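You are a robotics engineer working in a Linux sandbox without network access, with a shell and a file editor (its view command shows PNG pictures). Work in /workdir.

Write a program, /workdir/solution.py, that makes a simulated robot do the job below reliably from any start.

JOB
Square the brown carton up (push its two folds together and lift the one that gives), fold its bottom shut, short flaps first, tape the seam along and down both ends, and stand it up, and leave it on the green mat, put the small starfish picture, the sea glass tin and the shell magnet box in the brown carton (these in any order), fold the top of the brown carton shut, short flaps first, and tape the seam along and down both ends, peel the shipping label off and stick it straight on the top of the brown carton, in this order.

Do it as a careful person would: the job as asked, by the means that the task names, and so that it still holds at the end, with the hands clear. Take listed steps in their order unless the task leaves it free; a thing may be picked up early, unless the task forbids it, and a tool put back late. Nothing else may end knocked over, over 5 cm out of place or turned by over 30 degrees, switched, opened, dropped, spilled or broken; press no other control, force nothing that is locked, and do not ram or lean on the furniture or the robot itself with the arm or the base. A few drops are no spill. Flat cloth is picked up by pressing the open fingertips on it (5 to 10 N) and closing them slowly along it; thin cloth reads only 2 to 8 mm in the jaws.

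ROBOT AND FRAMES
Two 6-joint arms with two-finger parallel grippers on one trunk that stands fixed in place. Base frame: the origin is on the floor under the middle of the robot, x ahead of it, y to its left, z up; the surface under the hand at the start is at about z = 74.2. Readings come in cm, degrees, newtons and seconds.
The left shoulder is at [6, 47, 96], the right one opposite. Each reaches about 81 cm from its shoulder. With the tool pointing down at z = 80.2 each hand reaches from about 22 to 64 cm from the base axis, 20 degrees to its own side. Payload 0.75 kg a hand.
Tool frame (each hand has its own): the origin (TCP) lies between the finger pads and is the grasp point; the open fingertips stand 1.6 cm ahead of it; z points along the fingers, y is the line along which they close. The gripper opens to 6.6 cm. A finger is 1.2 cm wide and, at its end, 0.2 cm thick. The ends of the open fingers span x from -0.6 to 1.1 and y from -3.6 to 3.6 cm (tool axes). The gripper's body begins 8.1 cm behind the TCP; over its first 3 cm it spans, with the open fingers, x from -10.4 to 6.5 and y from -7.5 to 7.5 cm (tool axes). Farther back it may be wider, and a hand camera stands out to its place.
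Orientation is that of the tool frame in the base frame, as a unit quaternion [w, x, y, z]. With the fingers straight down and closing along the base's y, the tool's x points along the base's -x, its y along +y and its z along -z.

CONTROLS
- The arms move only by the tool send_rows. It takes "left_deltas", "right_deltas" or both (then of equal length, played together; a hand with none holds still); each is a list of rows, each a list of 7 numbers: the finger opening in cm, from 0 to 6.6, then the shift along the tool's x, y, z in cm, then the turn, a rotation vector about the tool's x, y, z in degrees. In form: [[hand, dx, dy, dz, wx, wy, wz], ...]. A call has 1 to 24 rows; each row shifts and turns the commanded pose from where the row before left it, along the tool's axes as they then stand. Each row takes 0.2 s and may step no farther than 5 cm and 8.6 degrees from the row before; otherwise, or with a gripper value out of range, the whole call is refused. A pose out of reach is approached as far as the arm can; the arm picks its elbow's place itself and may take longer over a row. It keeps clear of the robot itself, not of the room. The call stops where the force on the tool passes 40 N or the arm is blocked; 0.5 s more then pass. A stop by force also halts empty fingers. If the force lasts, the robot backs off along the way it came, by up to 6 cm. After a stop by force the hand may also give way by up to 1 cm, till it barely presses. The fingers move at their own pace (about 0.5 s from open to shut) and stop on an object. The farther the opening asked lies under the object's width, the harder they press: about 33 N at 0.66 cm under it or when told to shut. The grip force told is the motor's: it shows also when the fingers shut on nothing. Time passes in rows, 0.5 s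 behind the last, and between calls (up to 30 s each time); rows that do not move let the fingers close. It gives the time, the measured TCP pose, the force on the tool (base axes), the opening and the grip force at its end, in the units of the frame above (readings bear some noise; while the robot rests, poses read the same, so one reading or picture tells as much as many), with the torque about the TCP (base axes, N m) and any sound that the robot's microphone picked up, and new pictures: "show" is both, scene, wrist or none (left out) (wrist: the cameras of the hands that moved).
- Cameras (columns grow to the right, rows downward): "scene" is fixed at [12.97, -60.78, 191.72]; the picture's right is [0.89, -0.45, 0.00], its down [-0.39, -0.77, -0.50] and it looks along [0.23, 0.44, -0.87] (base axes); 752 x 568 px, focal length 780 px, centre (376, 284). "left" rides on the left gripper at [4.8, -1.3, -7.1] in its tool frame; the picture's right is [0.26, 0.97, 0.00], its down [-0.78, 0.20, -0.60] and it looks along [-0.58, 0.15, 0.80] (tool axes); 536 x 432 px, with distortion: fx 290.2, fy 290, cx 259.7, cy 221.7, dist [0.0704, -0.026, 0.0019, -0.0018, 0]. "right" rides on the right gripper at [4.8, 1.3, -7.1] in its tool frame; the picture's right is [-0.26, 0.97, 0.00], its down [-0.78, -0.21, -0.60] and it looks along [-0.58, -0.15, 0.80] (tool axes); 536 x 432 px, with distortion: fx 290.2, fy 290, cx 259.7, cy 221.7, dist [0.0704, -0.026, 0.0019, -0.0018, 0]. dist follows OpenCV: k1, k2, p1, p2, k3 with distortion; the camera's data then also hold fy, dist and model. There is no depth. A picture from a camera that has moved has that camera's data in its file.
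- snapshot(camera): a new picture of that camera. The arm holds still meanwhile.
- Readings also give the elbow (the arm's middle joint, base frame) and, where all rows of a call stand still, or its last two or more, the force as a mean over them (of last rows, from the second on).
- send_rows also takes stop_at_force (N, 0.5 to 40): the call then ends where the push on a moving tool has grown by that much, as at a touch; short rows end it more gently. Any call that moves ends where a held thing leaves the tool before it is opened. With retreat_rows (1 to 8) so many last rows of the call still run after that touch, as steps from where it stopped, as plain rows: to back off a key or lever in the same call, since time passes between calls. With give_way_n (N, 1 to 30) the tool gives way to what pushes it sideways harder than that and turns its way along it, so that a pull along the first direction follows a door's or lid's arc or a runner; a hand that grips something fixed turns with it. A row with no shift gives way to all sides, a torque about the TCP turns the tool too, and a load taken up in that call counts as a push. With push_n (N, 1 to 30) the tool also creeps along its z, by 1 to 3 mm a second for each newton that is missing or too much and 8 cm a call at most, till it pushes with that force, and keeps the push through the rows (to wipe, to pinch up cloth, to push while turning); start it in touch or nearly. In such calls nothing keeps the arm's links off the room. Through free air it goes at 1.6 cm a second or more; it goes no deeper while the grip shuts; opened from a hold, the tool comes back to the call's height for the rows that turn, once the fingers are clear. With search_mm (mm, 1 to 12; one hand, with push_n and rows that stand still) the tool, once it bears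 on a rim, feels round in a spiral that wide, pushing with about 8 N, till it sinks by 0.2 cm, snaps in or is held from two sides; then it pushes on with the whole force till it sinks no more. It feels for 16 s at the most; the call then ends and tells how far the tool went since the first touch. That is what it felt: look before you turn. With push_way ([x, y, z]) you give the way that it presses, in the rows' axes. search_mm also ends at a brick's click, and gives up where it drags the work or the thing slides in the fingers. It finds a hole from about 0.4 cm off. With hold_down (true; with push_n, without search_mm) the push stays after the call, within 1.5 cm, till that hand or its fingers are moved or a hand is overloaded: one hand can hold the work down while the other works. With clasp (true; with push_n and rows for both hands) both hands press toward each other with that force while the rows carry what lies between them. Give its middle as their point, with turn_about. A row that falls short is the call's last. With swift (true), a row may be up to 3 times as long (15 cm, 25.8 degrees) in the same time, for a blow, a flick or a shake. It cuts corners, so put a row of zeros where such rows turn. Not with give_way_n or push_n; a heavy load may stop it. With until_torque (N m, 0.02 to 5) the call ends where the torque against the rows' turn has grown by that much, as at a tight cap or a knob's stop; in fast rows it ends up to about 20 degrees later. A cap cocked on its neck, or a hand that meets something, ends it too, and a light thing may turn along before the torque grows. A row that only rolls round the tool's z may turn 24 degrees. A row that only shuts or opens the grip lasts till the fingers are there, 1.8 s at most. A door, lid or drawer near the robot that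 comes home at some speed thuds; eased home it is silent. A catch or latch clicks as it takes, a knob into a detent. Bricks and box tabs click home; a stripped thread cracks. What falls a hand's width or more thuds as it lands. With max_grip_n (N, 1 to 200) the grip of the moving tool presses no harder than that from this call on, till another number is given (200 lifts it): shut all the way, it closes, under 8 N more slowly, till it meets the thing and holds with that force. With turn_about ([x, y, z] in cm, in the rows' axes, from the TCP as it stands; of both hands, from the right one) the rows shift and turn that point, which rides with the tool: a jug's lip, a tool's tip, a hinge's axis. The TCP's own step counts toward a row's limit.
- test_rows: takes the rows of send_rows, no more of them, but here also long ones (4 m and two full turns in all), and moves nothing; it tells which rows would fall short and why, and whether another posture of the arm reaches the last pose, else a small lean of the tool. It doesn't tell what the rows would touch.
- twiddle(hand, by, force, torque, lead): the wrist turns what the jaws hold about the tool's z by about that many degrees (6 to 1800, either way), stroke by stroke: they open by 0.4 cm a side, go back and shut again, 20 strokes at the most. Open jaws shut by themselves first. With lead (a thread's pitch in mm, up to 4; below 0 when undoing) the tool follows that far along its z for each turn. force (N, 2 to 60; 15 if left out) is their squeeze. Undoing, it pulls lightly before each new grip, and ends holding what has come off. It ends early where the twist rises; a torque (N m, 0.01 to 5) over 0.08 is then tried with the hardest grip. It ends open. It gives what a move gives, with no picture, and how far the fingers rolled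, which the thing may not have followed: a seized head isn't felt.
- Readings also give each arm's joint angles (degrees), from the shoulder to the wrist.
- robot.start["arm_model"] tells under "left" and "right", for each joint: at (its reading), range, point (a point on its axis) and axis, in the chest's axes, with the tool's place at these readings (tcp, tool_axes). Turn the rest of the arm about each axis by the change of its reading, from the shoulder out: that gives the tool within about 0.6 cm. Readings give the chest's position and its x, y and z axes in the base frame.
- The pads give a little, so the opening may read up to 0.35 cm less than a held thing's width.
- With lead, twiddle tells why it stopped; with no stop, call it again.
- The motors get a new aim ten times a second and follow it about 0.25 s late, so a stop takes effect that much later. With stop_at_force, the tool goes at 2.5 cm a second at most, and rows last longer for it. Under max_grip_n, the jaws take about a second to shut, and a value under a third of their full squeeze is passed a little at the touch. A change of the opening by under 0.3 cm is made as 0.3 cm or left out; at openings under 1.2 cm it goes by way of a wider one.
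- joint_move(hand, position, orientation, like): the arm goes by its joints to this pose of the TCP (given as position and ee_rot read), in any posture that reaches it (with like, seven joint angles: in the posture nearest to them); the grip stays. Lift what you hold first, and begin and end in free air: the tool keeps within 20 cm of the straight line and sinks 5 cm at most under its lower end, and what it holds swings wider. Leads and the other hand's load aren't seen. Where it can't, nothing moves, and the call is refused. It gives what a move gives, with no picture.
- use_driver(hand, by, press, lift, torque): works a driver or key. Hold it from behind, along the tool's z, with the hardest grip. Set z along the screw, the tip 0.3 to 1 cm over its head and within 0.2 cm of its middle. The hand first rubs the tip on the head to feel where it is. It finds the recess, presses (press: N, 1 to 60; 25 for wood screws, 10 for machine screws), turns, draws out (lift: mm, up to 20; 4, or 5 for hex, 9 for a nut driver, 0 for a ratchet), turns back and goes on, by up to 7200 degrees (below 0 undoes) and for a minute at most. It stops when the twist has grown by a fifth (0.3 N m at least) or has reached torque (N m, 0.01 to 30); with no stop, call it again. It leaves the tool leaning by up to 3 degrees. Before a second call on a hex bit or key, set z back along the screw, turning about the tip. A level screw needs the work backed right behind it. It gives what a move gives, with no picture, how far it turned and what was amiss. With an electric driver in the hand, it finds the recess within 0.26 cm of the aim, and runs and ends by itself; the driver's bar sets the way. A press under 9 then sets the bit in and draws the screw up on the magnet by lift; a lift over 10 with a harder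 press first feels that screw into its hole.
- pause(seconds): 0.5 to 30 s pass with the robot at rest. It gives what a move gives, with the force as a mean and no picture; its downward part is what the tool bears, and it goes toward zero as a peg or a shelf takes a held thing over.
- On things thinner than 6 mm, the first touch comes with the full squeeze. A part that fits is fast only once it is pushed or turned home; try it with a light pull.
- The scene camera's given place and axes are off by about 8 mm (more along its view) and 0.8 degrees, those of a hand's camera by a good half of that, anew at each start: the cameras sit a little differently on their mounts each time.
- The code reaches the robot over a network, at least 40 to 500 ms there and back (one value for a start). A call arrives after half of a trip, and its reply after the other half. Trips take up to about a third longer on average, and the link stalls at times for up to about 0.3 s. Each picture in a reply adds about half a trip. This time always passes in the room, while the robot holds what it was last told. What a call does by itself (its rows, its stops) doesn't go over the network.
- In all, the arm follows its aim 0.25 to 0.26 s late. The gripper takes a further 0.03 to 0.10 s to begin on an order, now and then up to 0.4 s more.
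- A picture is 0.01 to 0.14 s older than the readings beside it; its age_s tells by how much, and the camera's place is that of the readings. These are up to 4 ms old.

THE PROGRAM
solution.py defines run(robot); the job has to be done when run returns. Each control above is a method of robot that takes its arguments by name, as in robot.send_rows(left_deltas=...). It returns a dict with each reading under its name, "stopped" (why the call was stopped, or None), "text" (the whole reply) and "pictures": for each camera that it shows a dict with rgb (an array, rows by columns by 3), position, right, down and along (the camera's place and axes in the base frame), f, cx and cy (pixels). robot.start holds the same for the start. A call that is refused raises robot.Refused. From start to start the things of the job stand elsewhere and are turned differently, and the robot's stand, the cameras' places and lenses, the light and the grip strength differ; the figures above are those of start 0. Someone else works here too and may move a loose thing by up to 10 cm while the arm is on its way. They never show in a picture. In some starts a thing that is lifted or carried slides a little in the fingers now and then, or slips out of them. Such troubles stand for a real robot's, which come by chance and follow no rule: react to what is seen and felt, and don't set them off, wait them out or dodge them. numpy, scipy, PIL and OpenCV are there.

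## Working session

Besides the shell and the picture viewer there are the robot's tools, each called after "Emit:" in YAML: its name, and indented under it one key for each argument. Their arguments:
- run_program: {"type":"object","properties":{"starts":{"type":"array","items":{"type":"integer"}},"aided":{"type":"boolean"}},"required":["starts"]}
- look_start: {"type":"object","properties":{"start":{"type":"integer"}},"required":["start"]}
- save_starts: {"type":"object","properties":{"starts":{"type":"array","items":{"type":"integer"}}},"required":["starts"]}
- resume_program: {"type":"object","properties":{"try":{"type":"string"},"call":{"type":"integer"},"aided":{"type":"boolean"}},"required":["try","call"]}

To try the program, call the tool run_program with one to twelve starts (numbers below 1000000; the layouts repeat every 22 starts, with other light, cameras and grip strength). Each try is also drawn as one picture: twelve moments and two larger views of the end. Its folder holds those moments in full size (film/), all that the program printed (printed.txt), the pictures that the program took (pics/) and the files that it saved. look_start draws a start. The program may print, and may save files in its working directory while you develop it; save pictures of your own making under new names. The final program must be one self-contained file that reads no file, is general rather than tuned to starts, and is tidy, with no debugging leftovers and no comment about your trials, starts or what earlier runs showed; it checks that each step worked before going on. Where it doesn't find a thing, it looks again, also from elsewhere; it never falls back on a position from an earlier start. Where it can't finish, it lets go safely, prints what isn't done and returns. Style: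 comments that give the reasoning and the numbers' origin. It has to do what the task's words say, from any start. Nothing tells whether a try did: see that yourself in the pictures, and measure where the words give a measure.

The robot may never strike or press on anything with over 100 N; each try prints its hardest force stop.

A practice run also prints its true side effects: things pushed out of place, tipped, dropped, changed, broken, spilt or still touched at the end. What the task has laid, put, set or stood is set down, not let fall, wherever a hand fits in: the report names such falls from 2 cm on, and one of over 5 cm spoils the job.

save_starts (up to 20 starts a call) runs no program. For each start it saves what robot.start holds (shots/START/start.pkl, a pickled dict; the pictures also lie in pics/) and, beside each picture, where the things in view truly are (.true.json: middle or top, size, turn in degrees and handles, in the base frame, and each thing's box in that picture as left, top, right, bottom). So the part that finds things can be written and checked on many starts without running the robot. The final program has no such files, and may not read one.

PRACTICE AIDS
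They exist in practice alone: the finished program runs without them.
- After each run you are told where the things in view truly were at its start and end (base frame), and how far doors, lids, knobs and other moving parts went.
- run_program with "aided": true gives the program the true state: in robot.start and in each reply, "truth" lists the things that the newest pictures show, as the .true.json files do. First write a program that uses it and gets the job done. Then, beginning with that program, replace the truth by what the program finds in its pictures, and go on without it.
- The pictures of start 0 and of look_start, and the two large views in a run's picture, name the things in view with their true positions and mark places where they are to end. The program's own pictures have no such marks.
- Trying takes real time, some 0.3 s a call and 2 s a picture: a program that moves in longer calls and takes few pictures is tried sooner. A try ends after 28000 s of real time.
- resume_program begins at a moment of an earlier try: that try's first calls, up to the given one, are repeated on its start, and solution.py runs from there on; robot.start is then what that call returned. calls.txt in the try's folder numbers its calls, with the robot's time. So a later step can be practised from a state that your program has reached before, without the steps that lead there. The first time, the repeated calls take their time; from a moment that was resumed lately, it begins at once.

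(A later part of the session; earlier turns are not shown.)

```bash
cd /workdir && cat src/a_geom.py src/c_view.py src/d_things.py
```

```text
import functools

import cv2
import numpy as np
from scipy.spatial.transform import Rotation

# ----------------------------------------------------------------------------
# Geometry.  Lengths are in cm, angles in degrees, poses are 4 x 4 matrices.
# ----------------------------------------------------------------------------
X, Y, Z = np.eye(3)
SIGNS = np.array([(a, b, c) for a in (-1, 1) for b in (-1, 1) for c in (-1, 1)])
inv = np.linalg.inv
norm = np.linalg.norm


class Trouble(Exception):
    """A step did not work."""


class Shortfall(Trouble):
    """An arm did not get where it was sent."""


class Slipped(Trouble):
    """A hand has lost what it held."""


def vec(*a):
    return np.array(a, float)


def unit(v):
    return np.asarray(v, float) / norm(v)


def cos(deg):
    return np.cos(np.radians(deg))


def sin(deg):
    return np.sin(np.radians(deg))


def wrap(deg, period=360):
    return (deg + period / 2) % period - period / 2


def heading(v):
    return np.degrees(np.arctan2(v[1], v[0]))


def rot(axis, deg):
    return rot_exp(unit(axis) * deg)


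def rot_exp(w):
    return cv2.Rodrigues(np.radians(np.asarray(w, float)))[0]


def rot_log(R):
    return np.degrees(Rotation.from_matrix(R).as_rotvec())


def axes(z, x=None, y=None):
    """The rotation with this z axis and with x (or y) as near to the given one as can be."""
    z = unit(z)
    x = unit(np.cross(y, z)) if x is None else unit(x - z * (x @ z))
    return np.column_stack([x, np.cross(z, x), z])


def pose(p=(0, 0, 0), R=np.eye(3)):
    M = np.eye(4)
    M[:3, :3], M[:3, 3] = R, p
    return M


def place(M, p):
    return np.asarray(p, float) @ M[:3, :3].T + M[:3, 3]


def level_pose(x, y, turn, z=0.0):
    return pose((x, y, z), rot(Z, turn))


def block(M, half):
    return place(M, SIGNS * half)


def shifted(M, d):
    return pose(M[:3, 3] + d, M[:3, :3])


def blend(A, B, t):
    return pose(A[:3, 3] * (1 - t) + B[:3, 3] * t, A[:3, :3] @ rot_exp(rot_log(A[:3, :3].T @ B[:3, :3]) * t))


def steps_between(A, B, step, turn):
    far, angle = norm(A[:3, 3] - B[:3, 3]), norm(rot_log(A[:3, :3].T @ B[:3, :3]))
    return int(max(1, np.ceil(far / step), np.ceil(angle / turn)))


def densify(paths, step, turn):
    """Fill in poses along paths of equal length, which stay in time with each other."""
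    out = [[] for _ in paths]
    for i in range(len(paths[0]) - 1):
        n = max(steps_between(p[i], p[i + 1], step, turn) for p in paths)
        for o, p in zip(out, paths):
            o += [blend(p[i], p[i + 1], k / n) for k in range(1, n + 1)]
    return out


def solve(misses, start, scale, rounds=8):
    """Gauss-Newton: the numbers that make the misses least, where misses far over scale count little."""
    p = vec(*start)
    for _ in range(rounds):
        now = misses(p)
        slopes = np.array([(misses(p + d) - now) / 1e-5 for d in 1e-5 * np.eye(len(p))])
        weighted = slopes / (1 + (now / scale) ** 2)
        p = p - np.linalg.solve(weighted @ slopes.T + 1e-9 * np.eye(len(p)), weighted @ now)
    return p


# ----------------------------------------------------------------------------
# Pictures: colour maps, and the fit of a painted model to them.
# ----------------------------------------------------------------------------
def ramp(value, low, high):
    return np.clip((value - low) / (high - low), 0, 1)


def tones(log):
    """Log colour as brightness, at half weight because shadows change it, and two ratios that they do not."""
    return log.mean(-1) / 2, log[..., 0] - log[..., 1], log[..., 2] - log[..., 1]


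class View:
    """A picture, straightened to that of a pinhole camera, and the camera's pose."""

    def __init__(self, picture):
        f = picture["f"]
        self.K = np.array([[f, 0, picture["cx"]], [0, picture.get("fy", f), picture["cy"]], [0, 0, 1]])
        self.rgb = cv2.undistort(np.ascontiguousarray(picture["rgb"]), self.K, vec(*picture.get("dist", [0] * 5)))
        self.pose = pose(picture["position"], axes(picture["along"], x=vec(*picture["right"])))
        self.clear = cv2.erode(np.float32(self.rgb.max(2) > 0), np.ones((7, 7)), borderValue=0)
        log = np.log(cv2.GaussianBlur(self.rgb.astype(np.float32), (0, 0), 0.7) + 8)
        self.shade, self.redness, self.blueness = _, red, blue = tones(log)
        # The cameras' colour casts move the ratios by under 0.1.
        self.card = ramp(red - blue, 0.2, 0.4)  # carton 0.55, tape 1.0, table and paper under 0.2
        self.paper = 1 - self.card
        self.orange = ramp(red - blue, 0.7, 0.9)
        self.blue = ramp(blue - red, 0.3, 0.5) * ramp(blue, 0.1, 0.18)  # the gun's hub and handle
        green = ramp(-red - blue, 0.2, 0.45) * ramp(-blue, 0.02, 0.07)
        self.green = cv2.morphologyEx(green, cv2.MORPH_CLOSE, np.ones((5, 5)))  # across the mat's grid lines
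        self.mat = np.maximum(self.green, self.card / 2)  # under the carton there may or may not be mat

    def hide(self, shapes):
        """Leave out what these parts of the robot may cover, except where it has a thing's colour."""
        coloured = np.maximum.reduce([self.card, self.green, self.blue]) > 0.5
        self.clear *= (self.paint([(corners, 1) for corners in shapes]) == 0) | coloured

    def pixels(self, points):
        c = place(inv(self.pose), points) @ self.K.T
        return c[..., :2] / np.maximum(c[..., 2:], 0.1)

    def at_level(self, pixels, z):
        pixels = np.asarray(pixels, float)
        rays = np.concatenate([pixels, np.ones_like(pixels[..., :1])], -1) @ (self.pose[:3, :3] @ inv(self.K)).T
        return self.pose[:3, 3] + rays * (z - self.pose[2, 3]) / np.minimum(rays[..., 2:], -1e-3)

    def sample(self, image, points, border=cv2.BORDER_CONSTANT):
        uv = self.pixels(points).astype(np.float32).reshape(-1, points.shape[-2], 2)
        out = cv2.remap(image, uv[..., 0], uv[..., 1], cv2.INTER_LINEAR, borderMode=border)
        return out.reshape(points.shape[:-1] + image.shape[2:])

    def outline(self, corners):
        """The convex outline in pixels of a set of corners, without what lies behind the camera."""
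        depth = (corners - self.pose[:3, 3]) @ self.pose[:3, 2] - 3
        if depth.min() < 0:
            i, k = np.nonzero((depth[:, None] > 0) & (depth < 0))
            cuts = corners[i] + (corners[k] - corners[i]) * (depth[i] / (depth[i] - depth[k]))[:, None]
            corners = np.vstack([corners[depth > 0], cuts])
        return cv2.convexHull(self.pixels(corners).astype(np.float32))[:, 0] if len(corners) else np.zeros((1, 2))

    def paint(self, parts, corner=(0, 0), size=None, scale=1.0):
        """The number of the last of the parts, (corners, number), that covers each pixel of a window."""
        image = np.zeros(size or self.clear.shape, np.uint8)
        for corners, number in parts:
            points = (self.outline(corners) + 0.5 - corner) * scale - 0.5
            cv2.fillPoly(image, [np.round(points * 16).astype(np.int32)], number, shift=4)
        return image

    def search(self, kind, centre, reach, turns, cell, hidden=False):
        """Correlate a thing's pattern with the picture seen from above: the best (x, y, turn) and its score."""
        image = np.dstack([getattr(self, name) for name in kind.maps])
        shown = (self.clear > 0) & np.logical_not(hidden)
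        image = np.where(shown[..., None], image, np.median(image[shown], 0)).astype(np.float32)
        pattern, corner = kind.pattern(cell)
        spare, best = int(reach / cell), (None, -np.inf)
        xs, ys = (corner[k] + cell * np.arange(-spare, pattern.shape[1 - k] + spare) for k in (0, 1))
        spots = np.stack(np.meshgrid(xs, ys, [kind.level]), -1)[:, :, 0]
        for turn in turns:
            M = level_pose(*centre[:2], turn)
            seen = cv2.GaussianBlur(self.sample(image, place(M, spots), cv2.BORDER_REPLICATE), (0, 0), 0.2 / cell)
            gain = cv2.matchTemplate(seen, pattern, cv2.TM_CCOEFF) / ((pattern - pattern.mean((0, 1))) ** 2).sum()
            likeness = cv2.matchTemplate(seen, pattern, cv2.TM_CCOEFF_NORMED) ** 2 + 1e-6
            score = 2 * gain * likeness / (likeness + gain ** 2)  # 1 only for the same pattern at the same contrast
            row, column = np.unravel_index(score.argmax(), score.shape)
            if score.max() > best[1]:
                best = vec(*place(M, cell * vec(column - spare, row - spare, 0))[:2], turn), score.max()
        return best

    def find(self, kind, centre, reach, hidden):
        """The pose of a thing within reach of centre, or None if it is not there or not fully in the picture."""
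        rough, _ = self.search(kind, centre, reach, kind.turns, 0.4, hidden)
        fine, self.score = self.search(kind, rough, 1.2, rough[2] + np.arange(-7, 7.1, 1), 0.1, hidden)
        corners = np.vstack([corners for corners, _ in kind.at(level_pose(*fine))])
        if self.score < 0.6 or self.sample(self.clear, corners[None]).mean() < 0.7:
            return None
        return level_pose(*fine)

    def match(self, maps, parts_of, start, spread, levels=(8, 4, 2, 1)):
        """Fit the numbers of a model, known to about spread, so that its parts 1, 2... cover maps 1, 2...

        Gauss-Newton on blurred pictures, from coarse to fine.  Returns the numbers and the share of
        the model's visible area that agrees with the picture.
        """
        p, spread, shape = vec(*start), vec(*spread), np.array(self.clear.shape[::-1])

        def corners(p):
            return np.clip(self.pixels(np.vstack([c for c, _ in parts_of(p)])), -shape, 2 * shape)

        for level in levels:
            at = corners(p)
            low = np.clip(at.min(0) - 5 * level - 3, 0, shape - 8).astype(int)
            size = np.maximum((np.minimum(at.max(0) + 5 * level + 3, shape) - low) // level, 1).astype(int)
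            window = np.s_[low[1]:low[1] + size[1] * level, low[0]:low[0] + size[0] * level]

            def shrink(image):
                return cv2.GaussianBlur(cv2.resize(image, tuple(size), interpolation=cv2.INTER_AREA), (0, 0), 1)

            def painted(p):
                image = self.paint(parts_of(p), low, (3 * size[1], 3 * size[0]), 3 / level)
                return np.array([shrink(np.float32(image == k + 1)) for k in range(len(maps))])

            care = shrink(self.clear[window])
            seen = np.array([shrink((m * self.clear)[window]) for m in maps]) / np.maximum(care, 0.05)
            nudges = [d / 100 for d in np.diag(spread)]
            nudges = [d * min(100, level / max(norm(corners(p + d) - at, axis=1).mean(), 1e-6)) / 2 for d in nudges]
            for _ in range(8):
                model = painted(p)
                slopes = np.array([((painted(p + d) - painted(p - d)) * care).ravel() / (2 * d.sum()) for d in nudges])
                weight = 0.5 * level ** 2  # at full size this trusts each 15 px of outline to 0.7 px
                step = np.linalg.solve(weight * slopes @ slopes.T + np.diag(spread ** -2),
                                       weight * slopes @ ((seen - model) * care).ravel() + (start - p) / spread ** 2)
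                p = p + step
                if (np.abs(step) < 0.2 * np.sum(nudges, 0)).all():
                    break
        self.misfit = float((np.abs(seen - model) * care).sum() * level ** 2)
        return p, float((np.minimum(seen, model) * care).sum() / max((model * care).sum(), 20))


# ----------------------------------------------------------------------------
# The things of the job, as measured in pictures of them.
# ----------------------------------------------------------------------------
MAT = 74.2  # height of the mat's top
HALF_LONG, HALF_SHORT, HALF_WALL, FLAP, CARD = 11.0, 7.5, 4.8, 7.45, 0.35


def slab(xs, ys, zs):
    return np.array([(x, y, z) for x in xs for y in ys for z in np.atleast_1d(zs)], float)


def drum(x, y, radius, zs):
    return np.array([(x + radius * cos(a), y + radius * sin(a), z) for a in range(0, 360, 15) for z in np.atleast_1d(zs)])


def box(xs, ys, top, M=np.eye(4)):
    """An obstacle that stands on the table: its pose and half sizes."""
    low, high = vec(xs[0], ys[0], TABLE), vec(xs[1], ys[1], top)
    return M @ pose((low + high) / 2), (high - low) / 2


class Kind:
    """A thing's looks: convex parts, each with the values that it has in the named maps of a View.

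    Its frame lies on the floor, so z is the height that a part has while the thing is on the table.
    Without maps the values are colours, for a light in which the table reads 150.
    """

    def __init__(self, name, level, parts, boxes=(), maps=None, turns=range(0, 360, 10)):
        self.name, self.level, self.parts, self.boxes, self.turns = name, level, parts, boxes, turns
        self.maps = maps or ("shade", "redness", "blueness")
        self.values = [v if maps else tones(np.log(vec(*v) / 150)) for _, v in parts]

    def at(self, M):
        return [(place(M, corners), int(np.argmax(v)) + 1) for corners, v in self.parts]

    def pattern(self, cell):
        """The thing from above with a rim of table round it, and the place of the first pixel."""
        corners = np.vstack([c[:, :2] for c, _ in self.parts])
        low, size = corners.min(0) - 0.8, np.round((np.ptp(corners, axis=0) + 1.6) / cell).astype(int) + 1
        image = np.zeros((4 * size[1], 4 * size[0], len(self.maps)), np.float32)
        for (c, _), value in zip(self.parts, self.values):
            outline = cv2.convexHull(np.float32((c[:, :2] - low) / cell * 4 + 1.5))
            cv2.fillPoly(image, [np.round(outline * 16).astype(np.int32)], [float(v) for v in value], shift=4)
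        return cv2.GaussianBlur(cv2.resize(image, tuple(size), interpolation=cv2.INTER_AREA), (0, 0), 0.2 / cell), low


WHITE = (205, 200, 198)
GREEN_MAT = Kind("green mat", MAT, [(slab((-15, 15), (-22, 22), MAT), [1])], maps=["mat"], turns=range(-30, 31, 3))
FLAT_CARTON = Kind("carton", 75, [(slab((-18.7, 18.7), (-12.3, 12.3), 75), [1])], maps=["card"], turns=range(-180, 0, 3))
TIN = Kind("sea glass tin", 77.6, [(drum(0, 0, 2.7, 77.6), WHITE), (drum(0, 0, 2.4, 77.6), (95, 160, 170))],
           [box((-2.7, 2.7), (-2.7, 2.7), 77.6)], turns=[0])
MAGNETS = Kind("shell magnet box", 77.2,
               [(slab((-4, 4), (-2.5, 2.5), 77.2), WHITE), (slab((-4, 4), (-2.5, -1), 77.2), (125, 168, 175)),
                (slab((-3.3, 3.3), (0.5, 1.3), 77.2), (150, 148, 148))], [box((-4, 4), (-2.5, 2.5), 77.2)])
PICTURE = Kind("starfish picture", 76.6,  # sky, sea, surf, sand, the starfish and a piece of glass
               [(slab((-5, 5), ys, 76.6), colour) for ys, colour in (((1.2, 2.6), (185, 198, 205)), (
                   (-0.7, 1.2), (140, 178, 190)), ((-1.8, -0.7), WHITE), ((-2.6, -1.8), (220, 200, 170)))]
               + [(place(level_pose(2.3, 0.1, a), slab((0, 2), (-0.5, 0.5), 76.6)), (205, 175, 140)) for a in range(10, 360, 72)]
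               + [(drum(-2.8, -0.7, 0.9, 76.6), (135, 188, 165))],
               [box((-5, 5), (-2.6, 2.6), 77.2)])
# x runs from the handle to the roll; the roll's axis is upright while the gun lies on the table.
GUN = Kind("tape gun", 79, [(slab((-15.35, -2.2), (-2.7, -0.7), (75.8, 77.9)), (1, 0)),
                            (drum(3.9, 0.8, 5.4, (74.6, 79.4)), (0, 1)), (drum(3.9, 0.8, 3.7, 79.6), (1, 0))],
           [box((-15.5, 0), (-3, -0.4), 78.2), box((6, 15.5), (-6.5, 2), 80)]
           + [box((-5.4, 5.4), (-2.7, 2.7), 80, level_pose(3.9, 0.8, a)) for a in (0, 60, 120)], maps=["blue", "orange"])
# The label on its feeder; its end with the bar code stands free from x = -5.7 to -2.2.
LABEL = Kind("shipping label", 81.5,
             [(slab((-2.2, 8), (-5.7, 5.7), 81.5), (65, 65, 78)), (slab((-5.7, 5.7), (-3.8, 3.8), 81.5), WHITE),
              (slab((-4.4, -2.3), (-2.9, 2.9), 81.5), (135, 133, 131)), (slab((-0.8, 0.3), (-3.1, 3.1), 81.5), (190, 150, 145))],
             [box((-2.4, 8.6), (-6, 6), 81.6), box((-5.7, 0), (-3.8, 3.8), 81.6)])
ITEMS = (PICTURE, MAGNETS, TIN)


class Carton:
    """The carton's state.  Its frame has x along the long walls and z toward the flaps that are worked on.

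    It lies on a long wall (flat at skew 2, square at 90), or stands on its top flaps, or on its bottom.
    flaps are the angles of the short (-x, +x) and the long flaps (-y, +y): 0 is straight, 90 is shut.
    """

    def __init__(self, stance, x, y, turn, skew=90, flaps=(0, 0, 0, 0)):
        self.stance, self.x, self.y, self.turn, self.skew, self.flaps = stance, x, y, turn, skew, tuple(flaps)

    def but(self, **changes):
        return Carton(**{**vars(self), **changes})

    def changed(self, p):
        """With x, y, turn, skew and perhaps the flaps changed by these amounts."""
        flaps = np.add(self.flaps, p[4:]) if len(p) > 4 else self.flaps
        return Carton(self.stance, self.x + p[0], self.y + p[1], self.turn + p[2], self.skew + p[3], flaps)

    def squared(self, skew):
        """Opened to this skew while its lower wall stays where it is."""
        return self.changed((*self.frame[:2, 0] * HALF_SHORT * (cos(skew) - cos(self.skew)), 0, skew - self.skew))

    @property
    def frame(self):
        if self.stance == "lying":
            return level_pose(self.x, self.y, self.turn, MAT + CARD + HALF_SHORT * sin(self.skew)) @ pose(R=rot(X, 90))
        foot = FLAP + 0.15 if self.stance == "on flaps" else CARD / 2
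        return level_pose(self.x, self.y, self.turn, MAT + foot + HALF_WALL)

    @property
    def rim(self):
        return self.frame @ pose(Z * HALF_WALL)

    @property
    def top(self):
        """On the shut flaps."""
        return self.frame @ pose(Z * (HALF_WALL + CARD / 2))

    def parts(self):
        across, frame, parts = vec(cos(self.skew), sin(self.skew), 0), self.frame, []
        sides = [(s * HALF_LONG * X, across * HALF_SHORT, s * np.cross(across, Z)) for s in (-1, 1)]
        sides += [(s * HALF_SHORT * across, X * HALF_LONG, s * Y) for s in (-1, 1)]
        for (middle, along, out), angle in zip(sides, self.flaps):
            spans = [(middle - Z * HALF_WALL, Z * 2 * HALF_WALL, out)]
            spans += [(middle + Z * HALF_WALL, (Z * cos(angle) - out * sin(angle)) * FLAP, out * cos(angle) + Z * sin(angle))]
            spans += [(middle - Z * HALF_WALL, -out * FLAP, -Z) if self.stance == "on bottom" else
                      (middle - Z * HALF_WALL, -Z * FLAP, out)]
            for foot, span, face in spans:
                corners = foot + out * CARD / 2 + (SIGNS + (0, 1, 0)) @ np.array([along, span / 2, face * CARD / 2])
                parts.append((place(frame, corners), 2))
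        return parts

    def bounds(self):
        corners = place(inv(self.frame), np.vstack([c for c, _ in self.parts()]))
        low, high = corners.min(0), corners.max(0)
        return self.frame @ pose((low + high) / 2), (high - low) / 2

    def boxes(self):
        """The carton as obstacles; flaps that are spread count by themselves, as a hand may go under them."""
        boxes = [self.but(flaps=np.maximum(self.flaps, 0)).bounds()]
        for angle, (corners, _) in zip(self.flaps, self.parts()[1::3]):
            edges = (corners[[4, 2, 1]] - corners[0]).T / 2
            if angle < -10:
                boxes.append((pose(corners.mean(0), edges / norm(edges, axis=0)), norm(edges, axis=0)))
        return boxes
```

```bash
cd /workdir && cat src/e_calib.py src/f_sight.py
```

```text
# ----------------------------------------------------------------------------
# Calibration.  The hands lie degrees off their readings because the joints'
# zeros are off.  The mat's 2 cm grid shows where a hand's camera truly is, so a
# few pictures of it give those errors, and with them the hands' places to 1 mm.
# ----------------------------------------------------------------------------
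ARM_DOUBT = vec(1, 0.5, 0.5, 2.5, 1.8, 2.5, 0.6, 0.3, 0.25, 0.3, 0.3, 0.4, 0.4, 0.25, 0.4, 0.4)  # for Arm.adjust
MAT_DOUBT = vec(2, 2, 1)


def read_grid(view, mat, carton):
    """Rays to the grid's lines, the axis across each line and its place on that axis; None if unclear."""
    shade = cv2.GaussianBlur(np.log(view.rgb[..., 0].astype(np.float32) + 8), (0, 0), 0.8)
    green = cv2.morphologyEx(np.float32(view.green > 0.5), cv2.MORPH_CLOSE, np.ones((9, 9)))
    slope = cv2.Sobel(shade, -1, 1, 0) + 1j * cv2.Sobel(shade, -1, 0, 1)
    real, imaginary, total = (cv2.GaussianBlur(np.float32(a), (0, 0), 2)
                              for a in ((slope ** 2).real, (slope ** 2).imag, abs(slope) ** 2))
    on_line = (cv2.morphologyEx(shade, cv2.MORPH_TOPHAT, np.ones((7, 7))) > 0.2) & (np.hypot(real, imaginary) > 0.8 * total)
    row, column = np.nonzero(on_line & (cv2.erode(green, np.ones((7, 7))) > 0))
    if len(row) < 500:
        return None
    some = np.linspace(0, len(row) - 1, 1500).astype(int)
    row, column, each = row[some], column[some], np.arange(len(some))
    angle = np.arctan2(imaginary[row, column], real[row, column]) / 2
    rays = np.column_stack([column, row, np.ones(len(row))]) @ inv(view.K).T
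    normals = np.cross(rays, np.column_stack([-np.sin(angle), np.cos(angle), 0 * angle]))
    normals /= norm(normals, axis=1)[:, None]

    # The lines' directions give the camera's turn, their spacing its height and their phase its place in a cell.
    top = shifted(mat, MAT * Z)
    guess = inv(top) @ view.pose
    R = guess[:3, :3]
    for scale in (0.1, 0.03):
        across = 1 - np.abs(normals @ R.T)[:, :2].argmin(1)
        R = rot_exp(solve(lambda w: (normals @ (rot_exp(w) @ R).T)[each, 1 - across], np.zeros(3), scale)) @ R
    down = rays @ R.T
    offsets, heights = down[each, across] / -down[:, 2], guess[2, 3] + np.arange(-2.5, 2.5, 0.04)
    waves = np.array([[np.exp(1j * np.pi * h * offsets[across == k]).sum() for k in (0, 1)] for h in heights])
    best = np.abs(waves).sum(1).argmax()
    first = vec(*(guess[:2, 3] + wrap(-np.angle(waves[best]) / np.pi - guess[:2, 3], 2)), heights[best], 0, 0, 0)

    def camera(p):
        return pose(p[:3], rot_exp(p[3:]) @ R)

    def misses(p):
        at, pixel = on_grid(camera(p), rays, across)
        return wrap(at, 2) / pixel

    fit = solve(misses, first, 1.5, 15)
    good = np.abs(misses(fit)) < 2.5
    if good.mean() < 0.8 or min((across[good] == k).sum() for k in (0, 1)) < 150:
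        return None

    # Which cell it is, the edges of mat and carton tell.
    parts, wrong = GREEN_MAT.at(mat) + carton.parts(), {}
    for cell in [(dx, dy, 0) for dx in range(-6, 7, 2) for dy in range(-6, 7, 2)]:
        view.pose = top @ pose(cell) @ camera(fit)
        model = view.paint(parts)
        wrong[cell] = ((((model == 1) != (green > 0)) | (model == 2) & (view.card < 0.5)) * view.clear).sum()
    cell, second = sorted(wrong, key=wrong.get)[:2]
    if wrong[second] < wrong[cell] + 1200:
        return None
    at, _ = on_grid(pose(cell) @ camera(fit), rays, across)
    return rays[good][::4], across[good][::4], 2 * np.round(at[good][::4] / 2)


def on_grid(camera, rays, across):
    """Where rays meet the mat, on the given axes, and the size of a pixel there."""
    down = rays @ camera[:3, :3].T
    far = -camera[2, 3] / down[:, 2]
    return camera[across, 3] + far * down[np.arange(len(rays)), across], far / 290


def calibrate(arms, sightings, mat):
    """Adjust the arms to sightings, (arm, motors, *read_grid()); returns the mat's pose and those that fit."""
    def apply(p):
        for arm, errors in zip(arms, p[3:].reshape(2, -1)):
            arm.adjust(errors * ARM_DOUBT)
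        x, y, turn = p[:3] * MAT_DOUBT
        return mat @ level_pose(x, y, turn)

    def misses(p, sightings):
        to_mat, out = inv(shifted(apply(p), MAT * Z)), []
        for arm, motors, rays, across, lines in sightings:
            at, pixel = on_grid(to_mat @ arm.fk(motors + arm.zero) @ arm.mount, rays, across)
            out.append((at - lines) / pixel)
        return out

    def fit(sightings):
        # A picture's pixels share their errors, so each counts as uncertain by 4 px.
        p = solve(lambda p: np.concatenate([*misses(p, sightings), 4 * p]) / 4, np.zeros(35), 5, 5)
        return p @ p + 10 * max(np.abs(m).mean() for m in misses(p, sightings)) ** 2, p, sightings

    # A sound sighting adds under 10 to the fit's strain, one whose cell is miscounted 30 or more.
    strain, p, sightings = fit(sightings)
    while len(sightings) > 1:
        eased = min((fit(sightings[:k] + sightings[k + 1:]) for k in range(len(sightings))), key=lambda f: f[0])
        if eased[0] > strain - 15:
            break
        strain, p, sightings = eased
    return apply(p), sightings


# ----------------------------------------------------------------------------
# Looking: where the mat, the carton and the loose things are.
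# ----------------------------------------------------------------------------
# What the arms keep off without looking: all that lies low on the table, and the leaflet,
# a tent 27 cm high whose front leans back by 20 degrees, from 4 cm or more behind the mat.
LOW_THINGS = (pose((55, 0, TABLE)), vec(38, 70, 6))
LEAFLET = (pose((61.5, -11, TABLE), rot(Y, 20)) @ pose((12, 0, 14)), vec(12, 31, 14))
GRID = slab(range(-14, 15, 2), range(-20, 21, 2), MAT)


class Sight(Mover):
    def __init__(self, robot):
        super().__init__(robot)
        self.scene = self.scene_as_told = View(robot.start["pictures"]["scene"]).pose
        self.mat = self.carton = None
        self.places = {}  # {kind: pose} of what lies on the table
        self.sightings = []  # of the mat's grid
        self.rng = np.random.default_rng(0)
        self.clutter = False  # scene pixels that have the carton's colour but are not the carton

    def things(self, but=None):
        leaflet = shifted(LEAFLET[0], X * (0 if self.mat is None else max(0, self.mat[0, 3] - 42.5))), LEAFLET[1]
        return [leaflet] + [(M @ B, half) for kind, M in self.places.items() if kind is not but for B, half in kind.boxes]

    def obstacles(self):
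        return [LOW_THINGS] + self.things() + (self.carton.boxes() if self.carton else [])

    def look(self, arm=None):
        """A picture from a hand's camera, or else from the scene camera."""
        name = arm.name if arm else "scene"
        self.take(self.robot.pause(seconds=0.5))
        view = View(self.robot.snapshot(camera=name)["pictures"][name])
        if arm:
            view.pose = arm.read @ arm.mount
            view.hide(arm.shape()[:2] + self.other(arm).shape())
        else:
            view.pose = self.scene
            view.hide(self.left.shape() + self.right.shape())
            view.clear *= np.logical_not(self.clutter & (view.card > 0.2))
        return view

    def find_mat(self):
        """The mat and the flat carton, as the scene camera tells them before it is calibrated."""
        for posture in (PARK, PARK + vec(-30, -25, 0, 0, 0, 0)):
            for arm in self.arms:
                self.travel(arm, posture)
            view = self.look()
            mat, _ = view.search(GREEN_MAT, (45, 0), 25, GREEN_MAT.turns, 0.5)
            flat, _ = view.search(FLAT_CARTON, mat, 18, FLAT_CARTON.turns, 0.5)

            def parts(p):
                return GREEN_MAT.at(level_pose(*p[:3])) + Carton("lying", *p[3:], skew=2).parts()

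            fit, agreement = view.match([view.green, view.card], parts, (*mat, *flat), (2, 2, 4) * 2)
            if agreement > 0.8:
                self.mat, self.carton = level_pose(*fit[:3]), Carton("lying", *fit[3:], skew=2)
                carton = cv2.dilate(view.paint(self.carton.parts()), np.ones((13, 13))) > 0
                self.clutter = cv2.dilate(np.uint8((view.card > 0.2) & ~carton), np.ones((3, 3))) > 0
                return
        raise Trouble("the mat with the flat carton was not found")

    def grid_views(self, arm):
        """Joint angles from which the hand's camera sees much of the grid, each unlike those before."""
        rng, boxes, (M, half), views = self.rng, self.obstacles(), self.carton.bounds(), []
        spots = place(self.mat, GRID)
        spots = spots[(np.abs(place(inv(M), spots)) > half + 0.5).any(1)]
        for _ in range(1500):
            way = rot_exp((*rng.normal(size=2) * 22, 0)) @ -Z
            R = axes(way, x=rng.normal(size=3)) @ rot(X, -12)  # the fingers hide the lower part of the picture
            camera = pose(rng.choice(spots) - way * rng.uniform(22, 32), R)
            Q, margin = arm.follow(arm.ik(camera @ inv(arm.mount))[0][rng.integers(2)], [camera @ inv(arm.mount)])
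            if margin > 8 and way[2] < -0.75 and arm.clearance(Q, boxes, self.other(arm))[0] > 3:
                x, y, z = place(inv(camera), spots).T
                rays = spots + np.linspace(0, 1, 25)[:, None, None] * (camera[:3, 3] - spots)
                hidden = (np.abs(place(inv(M), rays)) < half).all(2).any(0)
                views.append((Q[0], ((abs(x) < 0.8 * z) & (abs(y + 0.3 * z) < 0.4 * z) & ~hidden).sum()))
        taken = [motors + arm.zero for a, motors, *_ in self.sightings if a is arm]
        for _ in range(min(10, len(views))):
            q, _ = max(views, key=lambda v: v[1] * min([norm(v[0] - t) for t in taken] + [130]))
            taken.append(q)
            yield q

    def calibrate_arms(self, wanted):
        """Take pictures of the grid till each hand has about so many that agree."""
        def missing(arm):
            return wanted - sum(sighting[0] is arm for sighting in self.sightings)

        for _ in range(3):
            for arm in filter(missing, self.arms):
                for q in self.grid_views(arm):
                    self.travel(arm, q, grip=6.6)
                    grid = read_grid(self.look(arm), self.mat, self.carton)
                    self.sightings += [(arm, arm.motors, *grid)] if grid else []
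                    if not missing(arm):
                        break
                self.park(arm)
            if self.sightings:
                zeros = [arm.zero for arm in self.arms]
                self.mat, self.sightings = calibrate(self.arms, self.sightings, self.mat)
                for arm, zero in zip(self.arms, zeros):
                    arm.q = arm.q + arm.zero - zero
            if max(map(missing, self.arms)) <= 1:
                return
        if max(map(missing, self.arms)) > wanted - 3:
            raise Trouble("the mat's grid could not be read")

    def calibrate(self, wanted):
        """The arms by the grid, and then the scene camera by the mat's outline."""
        self.calibrate_arms(wanted)
        self.scene = self.scene_as_told
        view, carton = self.look(), self.carton

        def camera(p):
            return self.scene @ pose(p[:3], rot_exp(p[3:6]))

        def parts(p):  # moving the things the other way is the same as moving the camera
            things = GREEN_MAT.at(self.mat) + carton.changed(p[6:]).parts()
            return [(place(self.scene @ inv(camera(p)), corners), number) for corners, number in things]

        fit, _ = view.match([view.green, view.card], parts, np.zeros(10), (0.8, 0.8, 1.2, 0.8, 0.8, 0.8, 3, 3, 5, 0.5))
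        self.scene, self.carton = camera(fit), carton.changed(fit[6:10])

    def find_carton(self, *guesses, skew=0.01, flaps=()):
        """Fit the carton to a scene picture, and tell by how many cm it had to be moved.

        It is in one of the guessed states; skew and flaps say how far those may be off the guess.
        """
        view, best = self.look(), None
        spread = (4, 4, 10, skew, *flaps)
        # Someone may have moved it by 10 cm: where the fit is poor, begin from places round about.
        for x, y in [(0, 0)] + [(8 * cos(a), 8 * sin(a)) for a in range(0, 360, 60)]:
            for guess in guesses or [self.carton]:
                def parts(p):
                    return GREEN_MAT.at(self.mat) + start.changed(p).parts()

                start = guess.changed((x, y, 0, 0))
                fit, agreement = view.match([view.green, view.card], parts, np.zeros(len(spread)), spread, (16, 8, 4, 2, 1))
                if best is None or view.misfit < best[0]:
                    best = view.misfit, agreement, start.changed(fit)
            if best[1] > 0.92:
                break
        if best[1] < 0.8:
            raise Trouble("the carton is not as it should be")
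        before, self.carton = self.carton, best[2]
        return max(norm(vec(self.carton.x - before.x, self.carton.y - before.y)), abs(self.carton.turn - before.turn) / 5)

    def look_from(self, arm, spot, far, tilts=(0, 15, 30, 45), sides=range(0, 360, 45)):
        """Look at a spot with a hand's camera, at the first of the tilts that the arm allows.  None if there is none."""
        options, boxes = [], self.obstacles()
        for tilt in tilts:
            for side in sides if tilt else [0]:
                way = pointing(rot(Z, side) @ X, tilt, Y)[:, 2]
                for turn in range(0, 360, 30):
                    M = pose(spot - far * way, axes(way, x=rot(Z, turn) @ X) @ rot(X, -15)) @ inv(arm.mount)
                    Q, margin = arm.posture([M])
                    if margin > 5 and arm.clearance(Q, boxes, self.other(arm))[0] > 2:
                        options.append(Q[0])
            if options:
                self.travel(arm, min(options, key=lambda q: np.abs((q - arm.q) * SWEEP).sum()), grip=6.6)
                return self.look(arm)
        return None

    def bare_mat(self, view):
        """The mat's pixels, as its edge could pass for a thing's."""
        mat = (view.paint(GREEN_MAT.at(self.mat)) > 0) & (view.green > 0.3)
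        return cv2.dilate(np.uint8(mat), np.ones((7, 7))) > 0

    def spot(self, view, kind, centre, reach):
        """The pose of a loose thing in a view, or None."""
        M = view.find(kind, centre, reach, self.bare_mat(view))
        if kind is GUN and M is not None:  # its parts lie at different heights, which the flat pattern ignores
            fit, _ = view.match([view.blue, view.orange], lambda p: GUN.at(M @ level_pose(*p)), (0, 0, 0), (1, 1, 4), (4, 2, 1))
            M = M @ level_pose(*fit)
        return M

    def survey(self, arm, kinds):
        """Find things on an arm's side of the table with its camera."""
        scores = dict.fromkeys(kinds, 0)

        def spots():
            """Where they were last, where the scene camera sees something like them, and then all over."""
            yield from [self.places[kind][:2, 3] for kind in kinds if kind in self.places]
            self.park(arm)
            scene = self.look()
            for kind in kinds:
                if scores[kind] < 0.65:
                    yield scene.search(kind, (50, 32 * arm.side), 25, kind.turns, 0.4, self.bare_mat(scene))[0][:2]
            yield from [(x, y * arm.side) for y in (38, 22, 50) for x in (42, 60, 30)]

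        for x, y in spots():
            view = self.look_from(arm, vec(x, y, TABLE + 3), 40)
            for kind in kinds if view else []:
                M = self.spot(view, kind, (x, y), 25)
                if M is not None and view.score > scores[kind]:
                    self.places[kind], scores[kind] = M, view.score
            if min(scores.values()) > 0.65:
                break
        for kind in kinds:
            if not scores[kind]:
                raise Trouble("the %s was not found" % kind.name)

    def is_still_there(self, arm, kind):
        """A last look from just over a thing, where too little of it shows to do more than check."""
        view, M = self.look(arm), self.places[kind]
        turns = [heading(M[:, 0]) + turn for turn in (-20, 0, 20)]
        (x, y, _), _ = view.search(kind, M[:2, 3], 10, turns, 0.2, self.bare_mat(view))
        return norm((x, y) - M[:2, 3]) < 1.2

    def reach_for(self, arm, kind, choose, grip):
        """Bring a hand over a loose thing and look again from there, as it may be moved meanwhile.

        choose gives the path for the thing's pose; its first pose has the thing in the hand's picture.
        """
        for _ in range(5):
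            before = self.places[kind]
            path = choose(before)
            self.approach({arm: path}, grip)
            M = self.spot(self.look(arm), kind, before[:2, 3], 12)
            if M is None:
                self.survey(arm, [kind])
                continue
            M = self.places[kind] = pose(M[:3, 3], before[:3, :3]) if kind is TIN else M
            if steps_between(M, before, 1.5, 8) == 1:
                return [M @ inv(before) @ P for P in path]
        raise Trouble("the %s could not be made out from close by" % kind.name)
```

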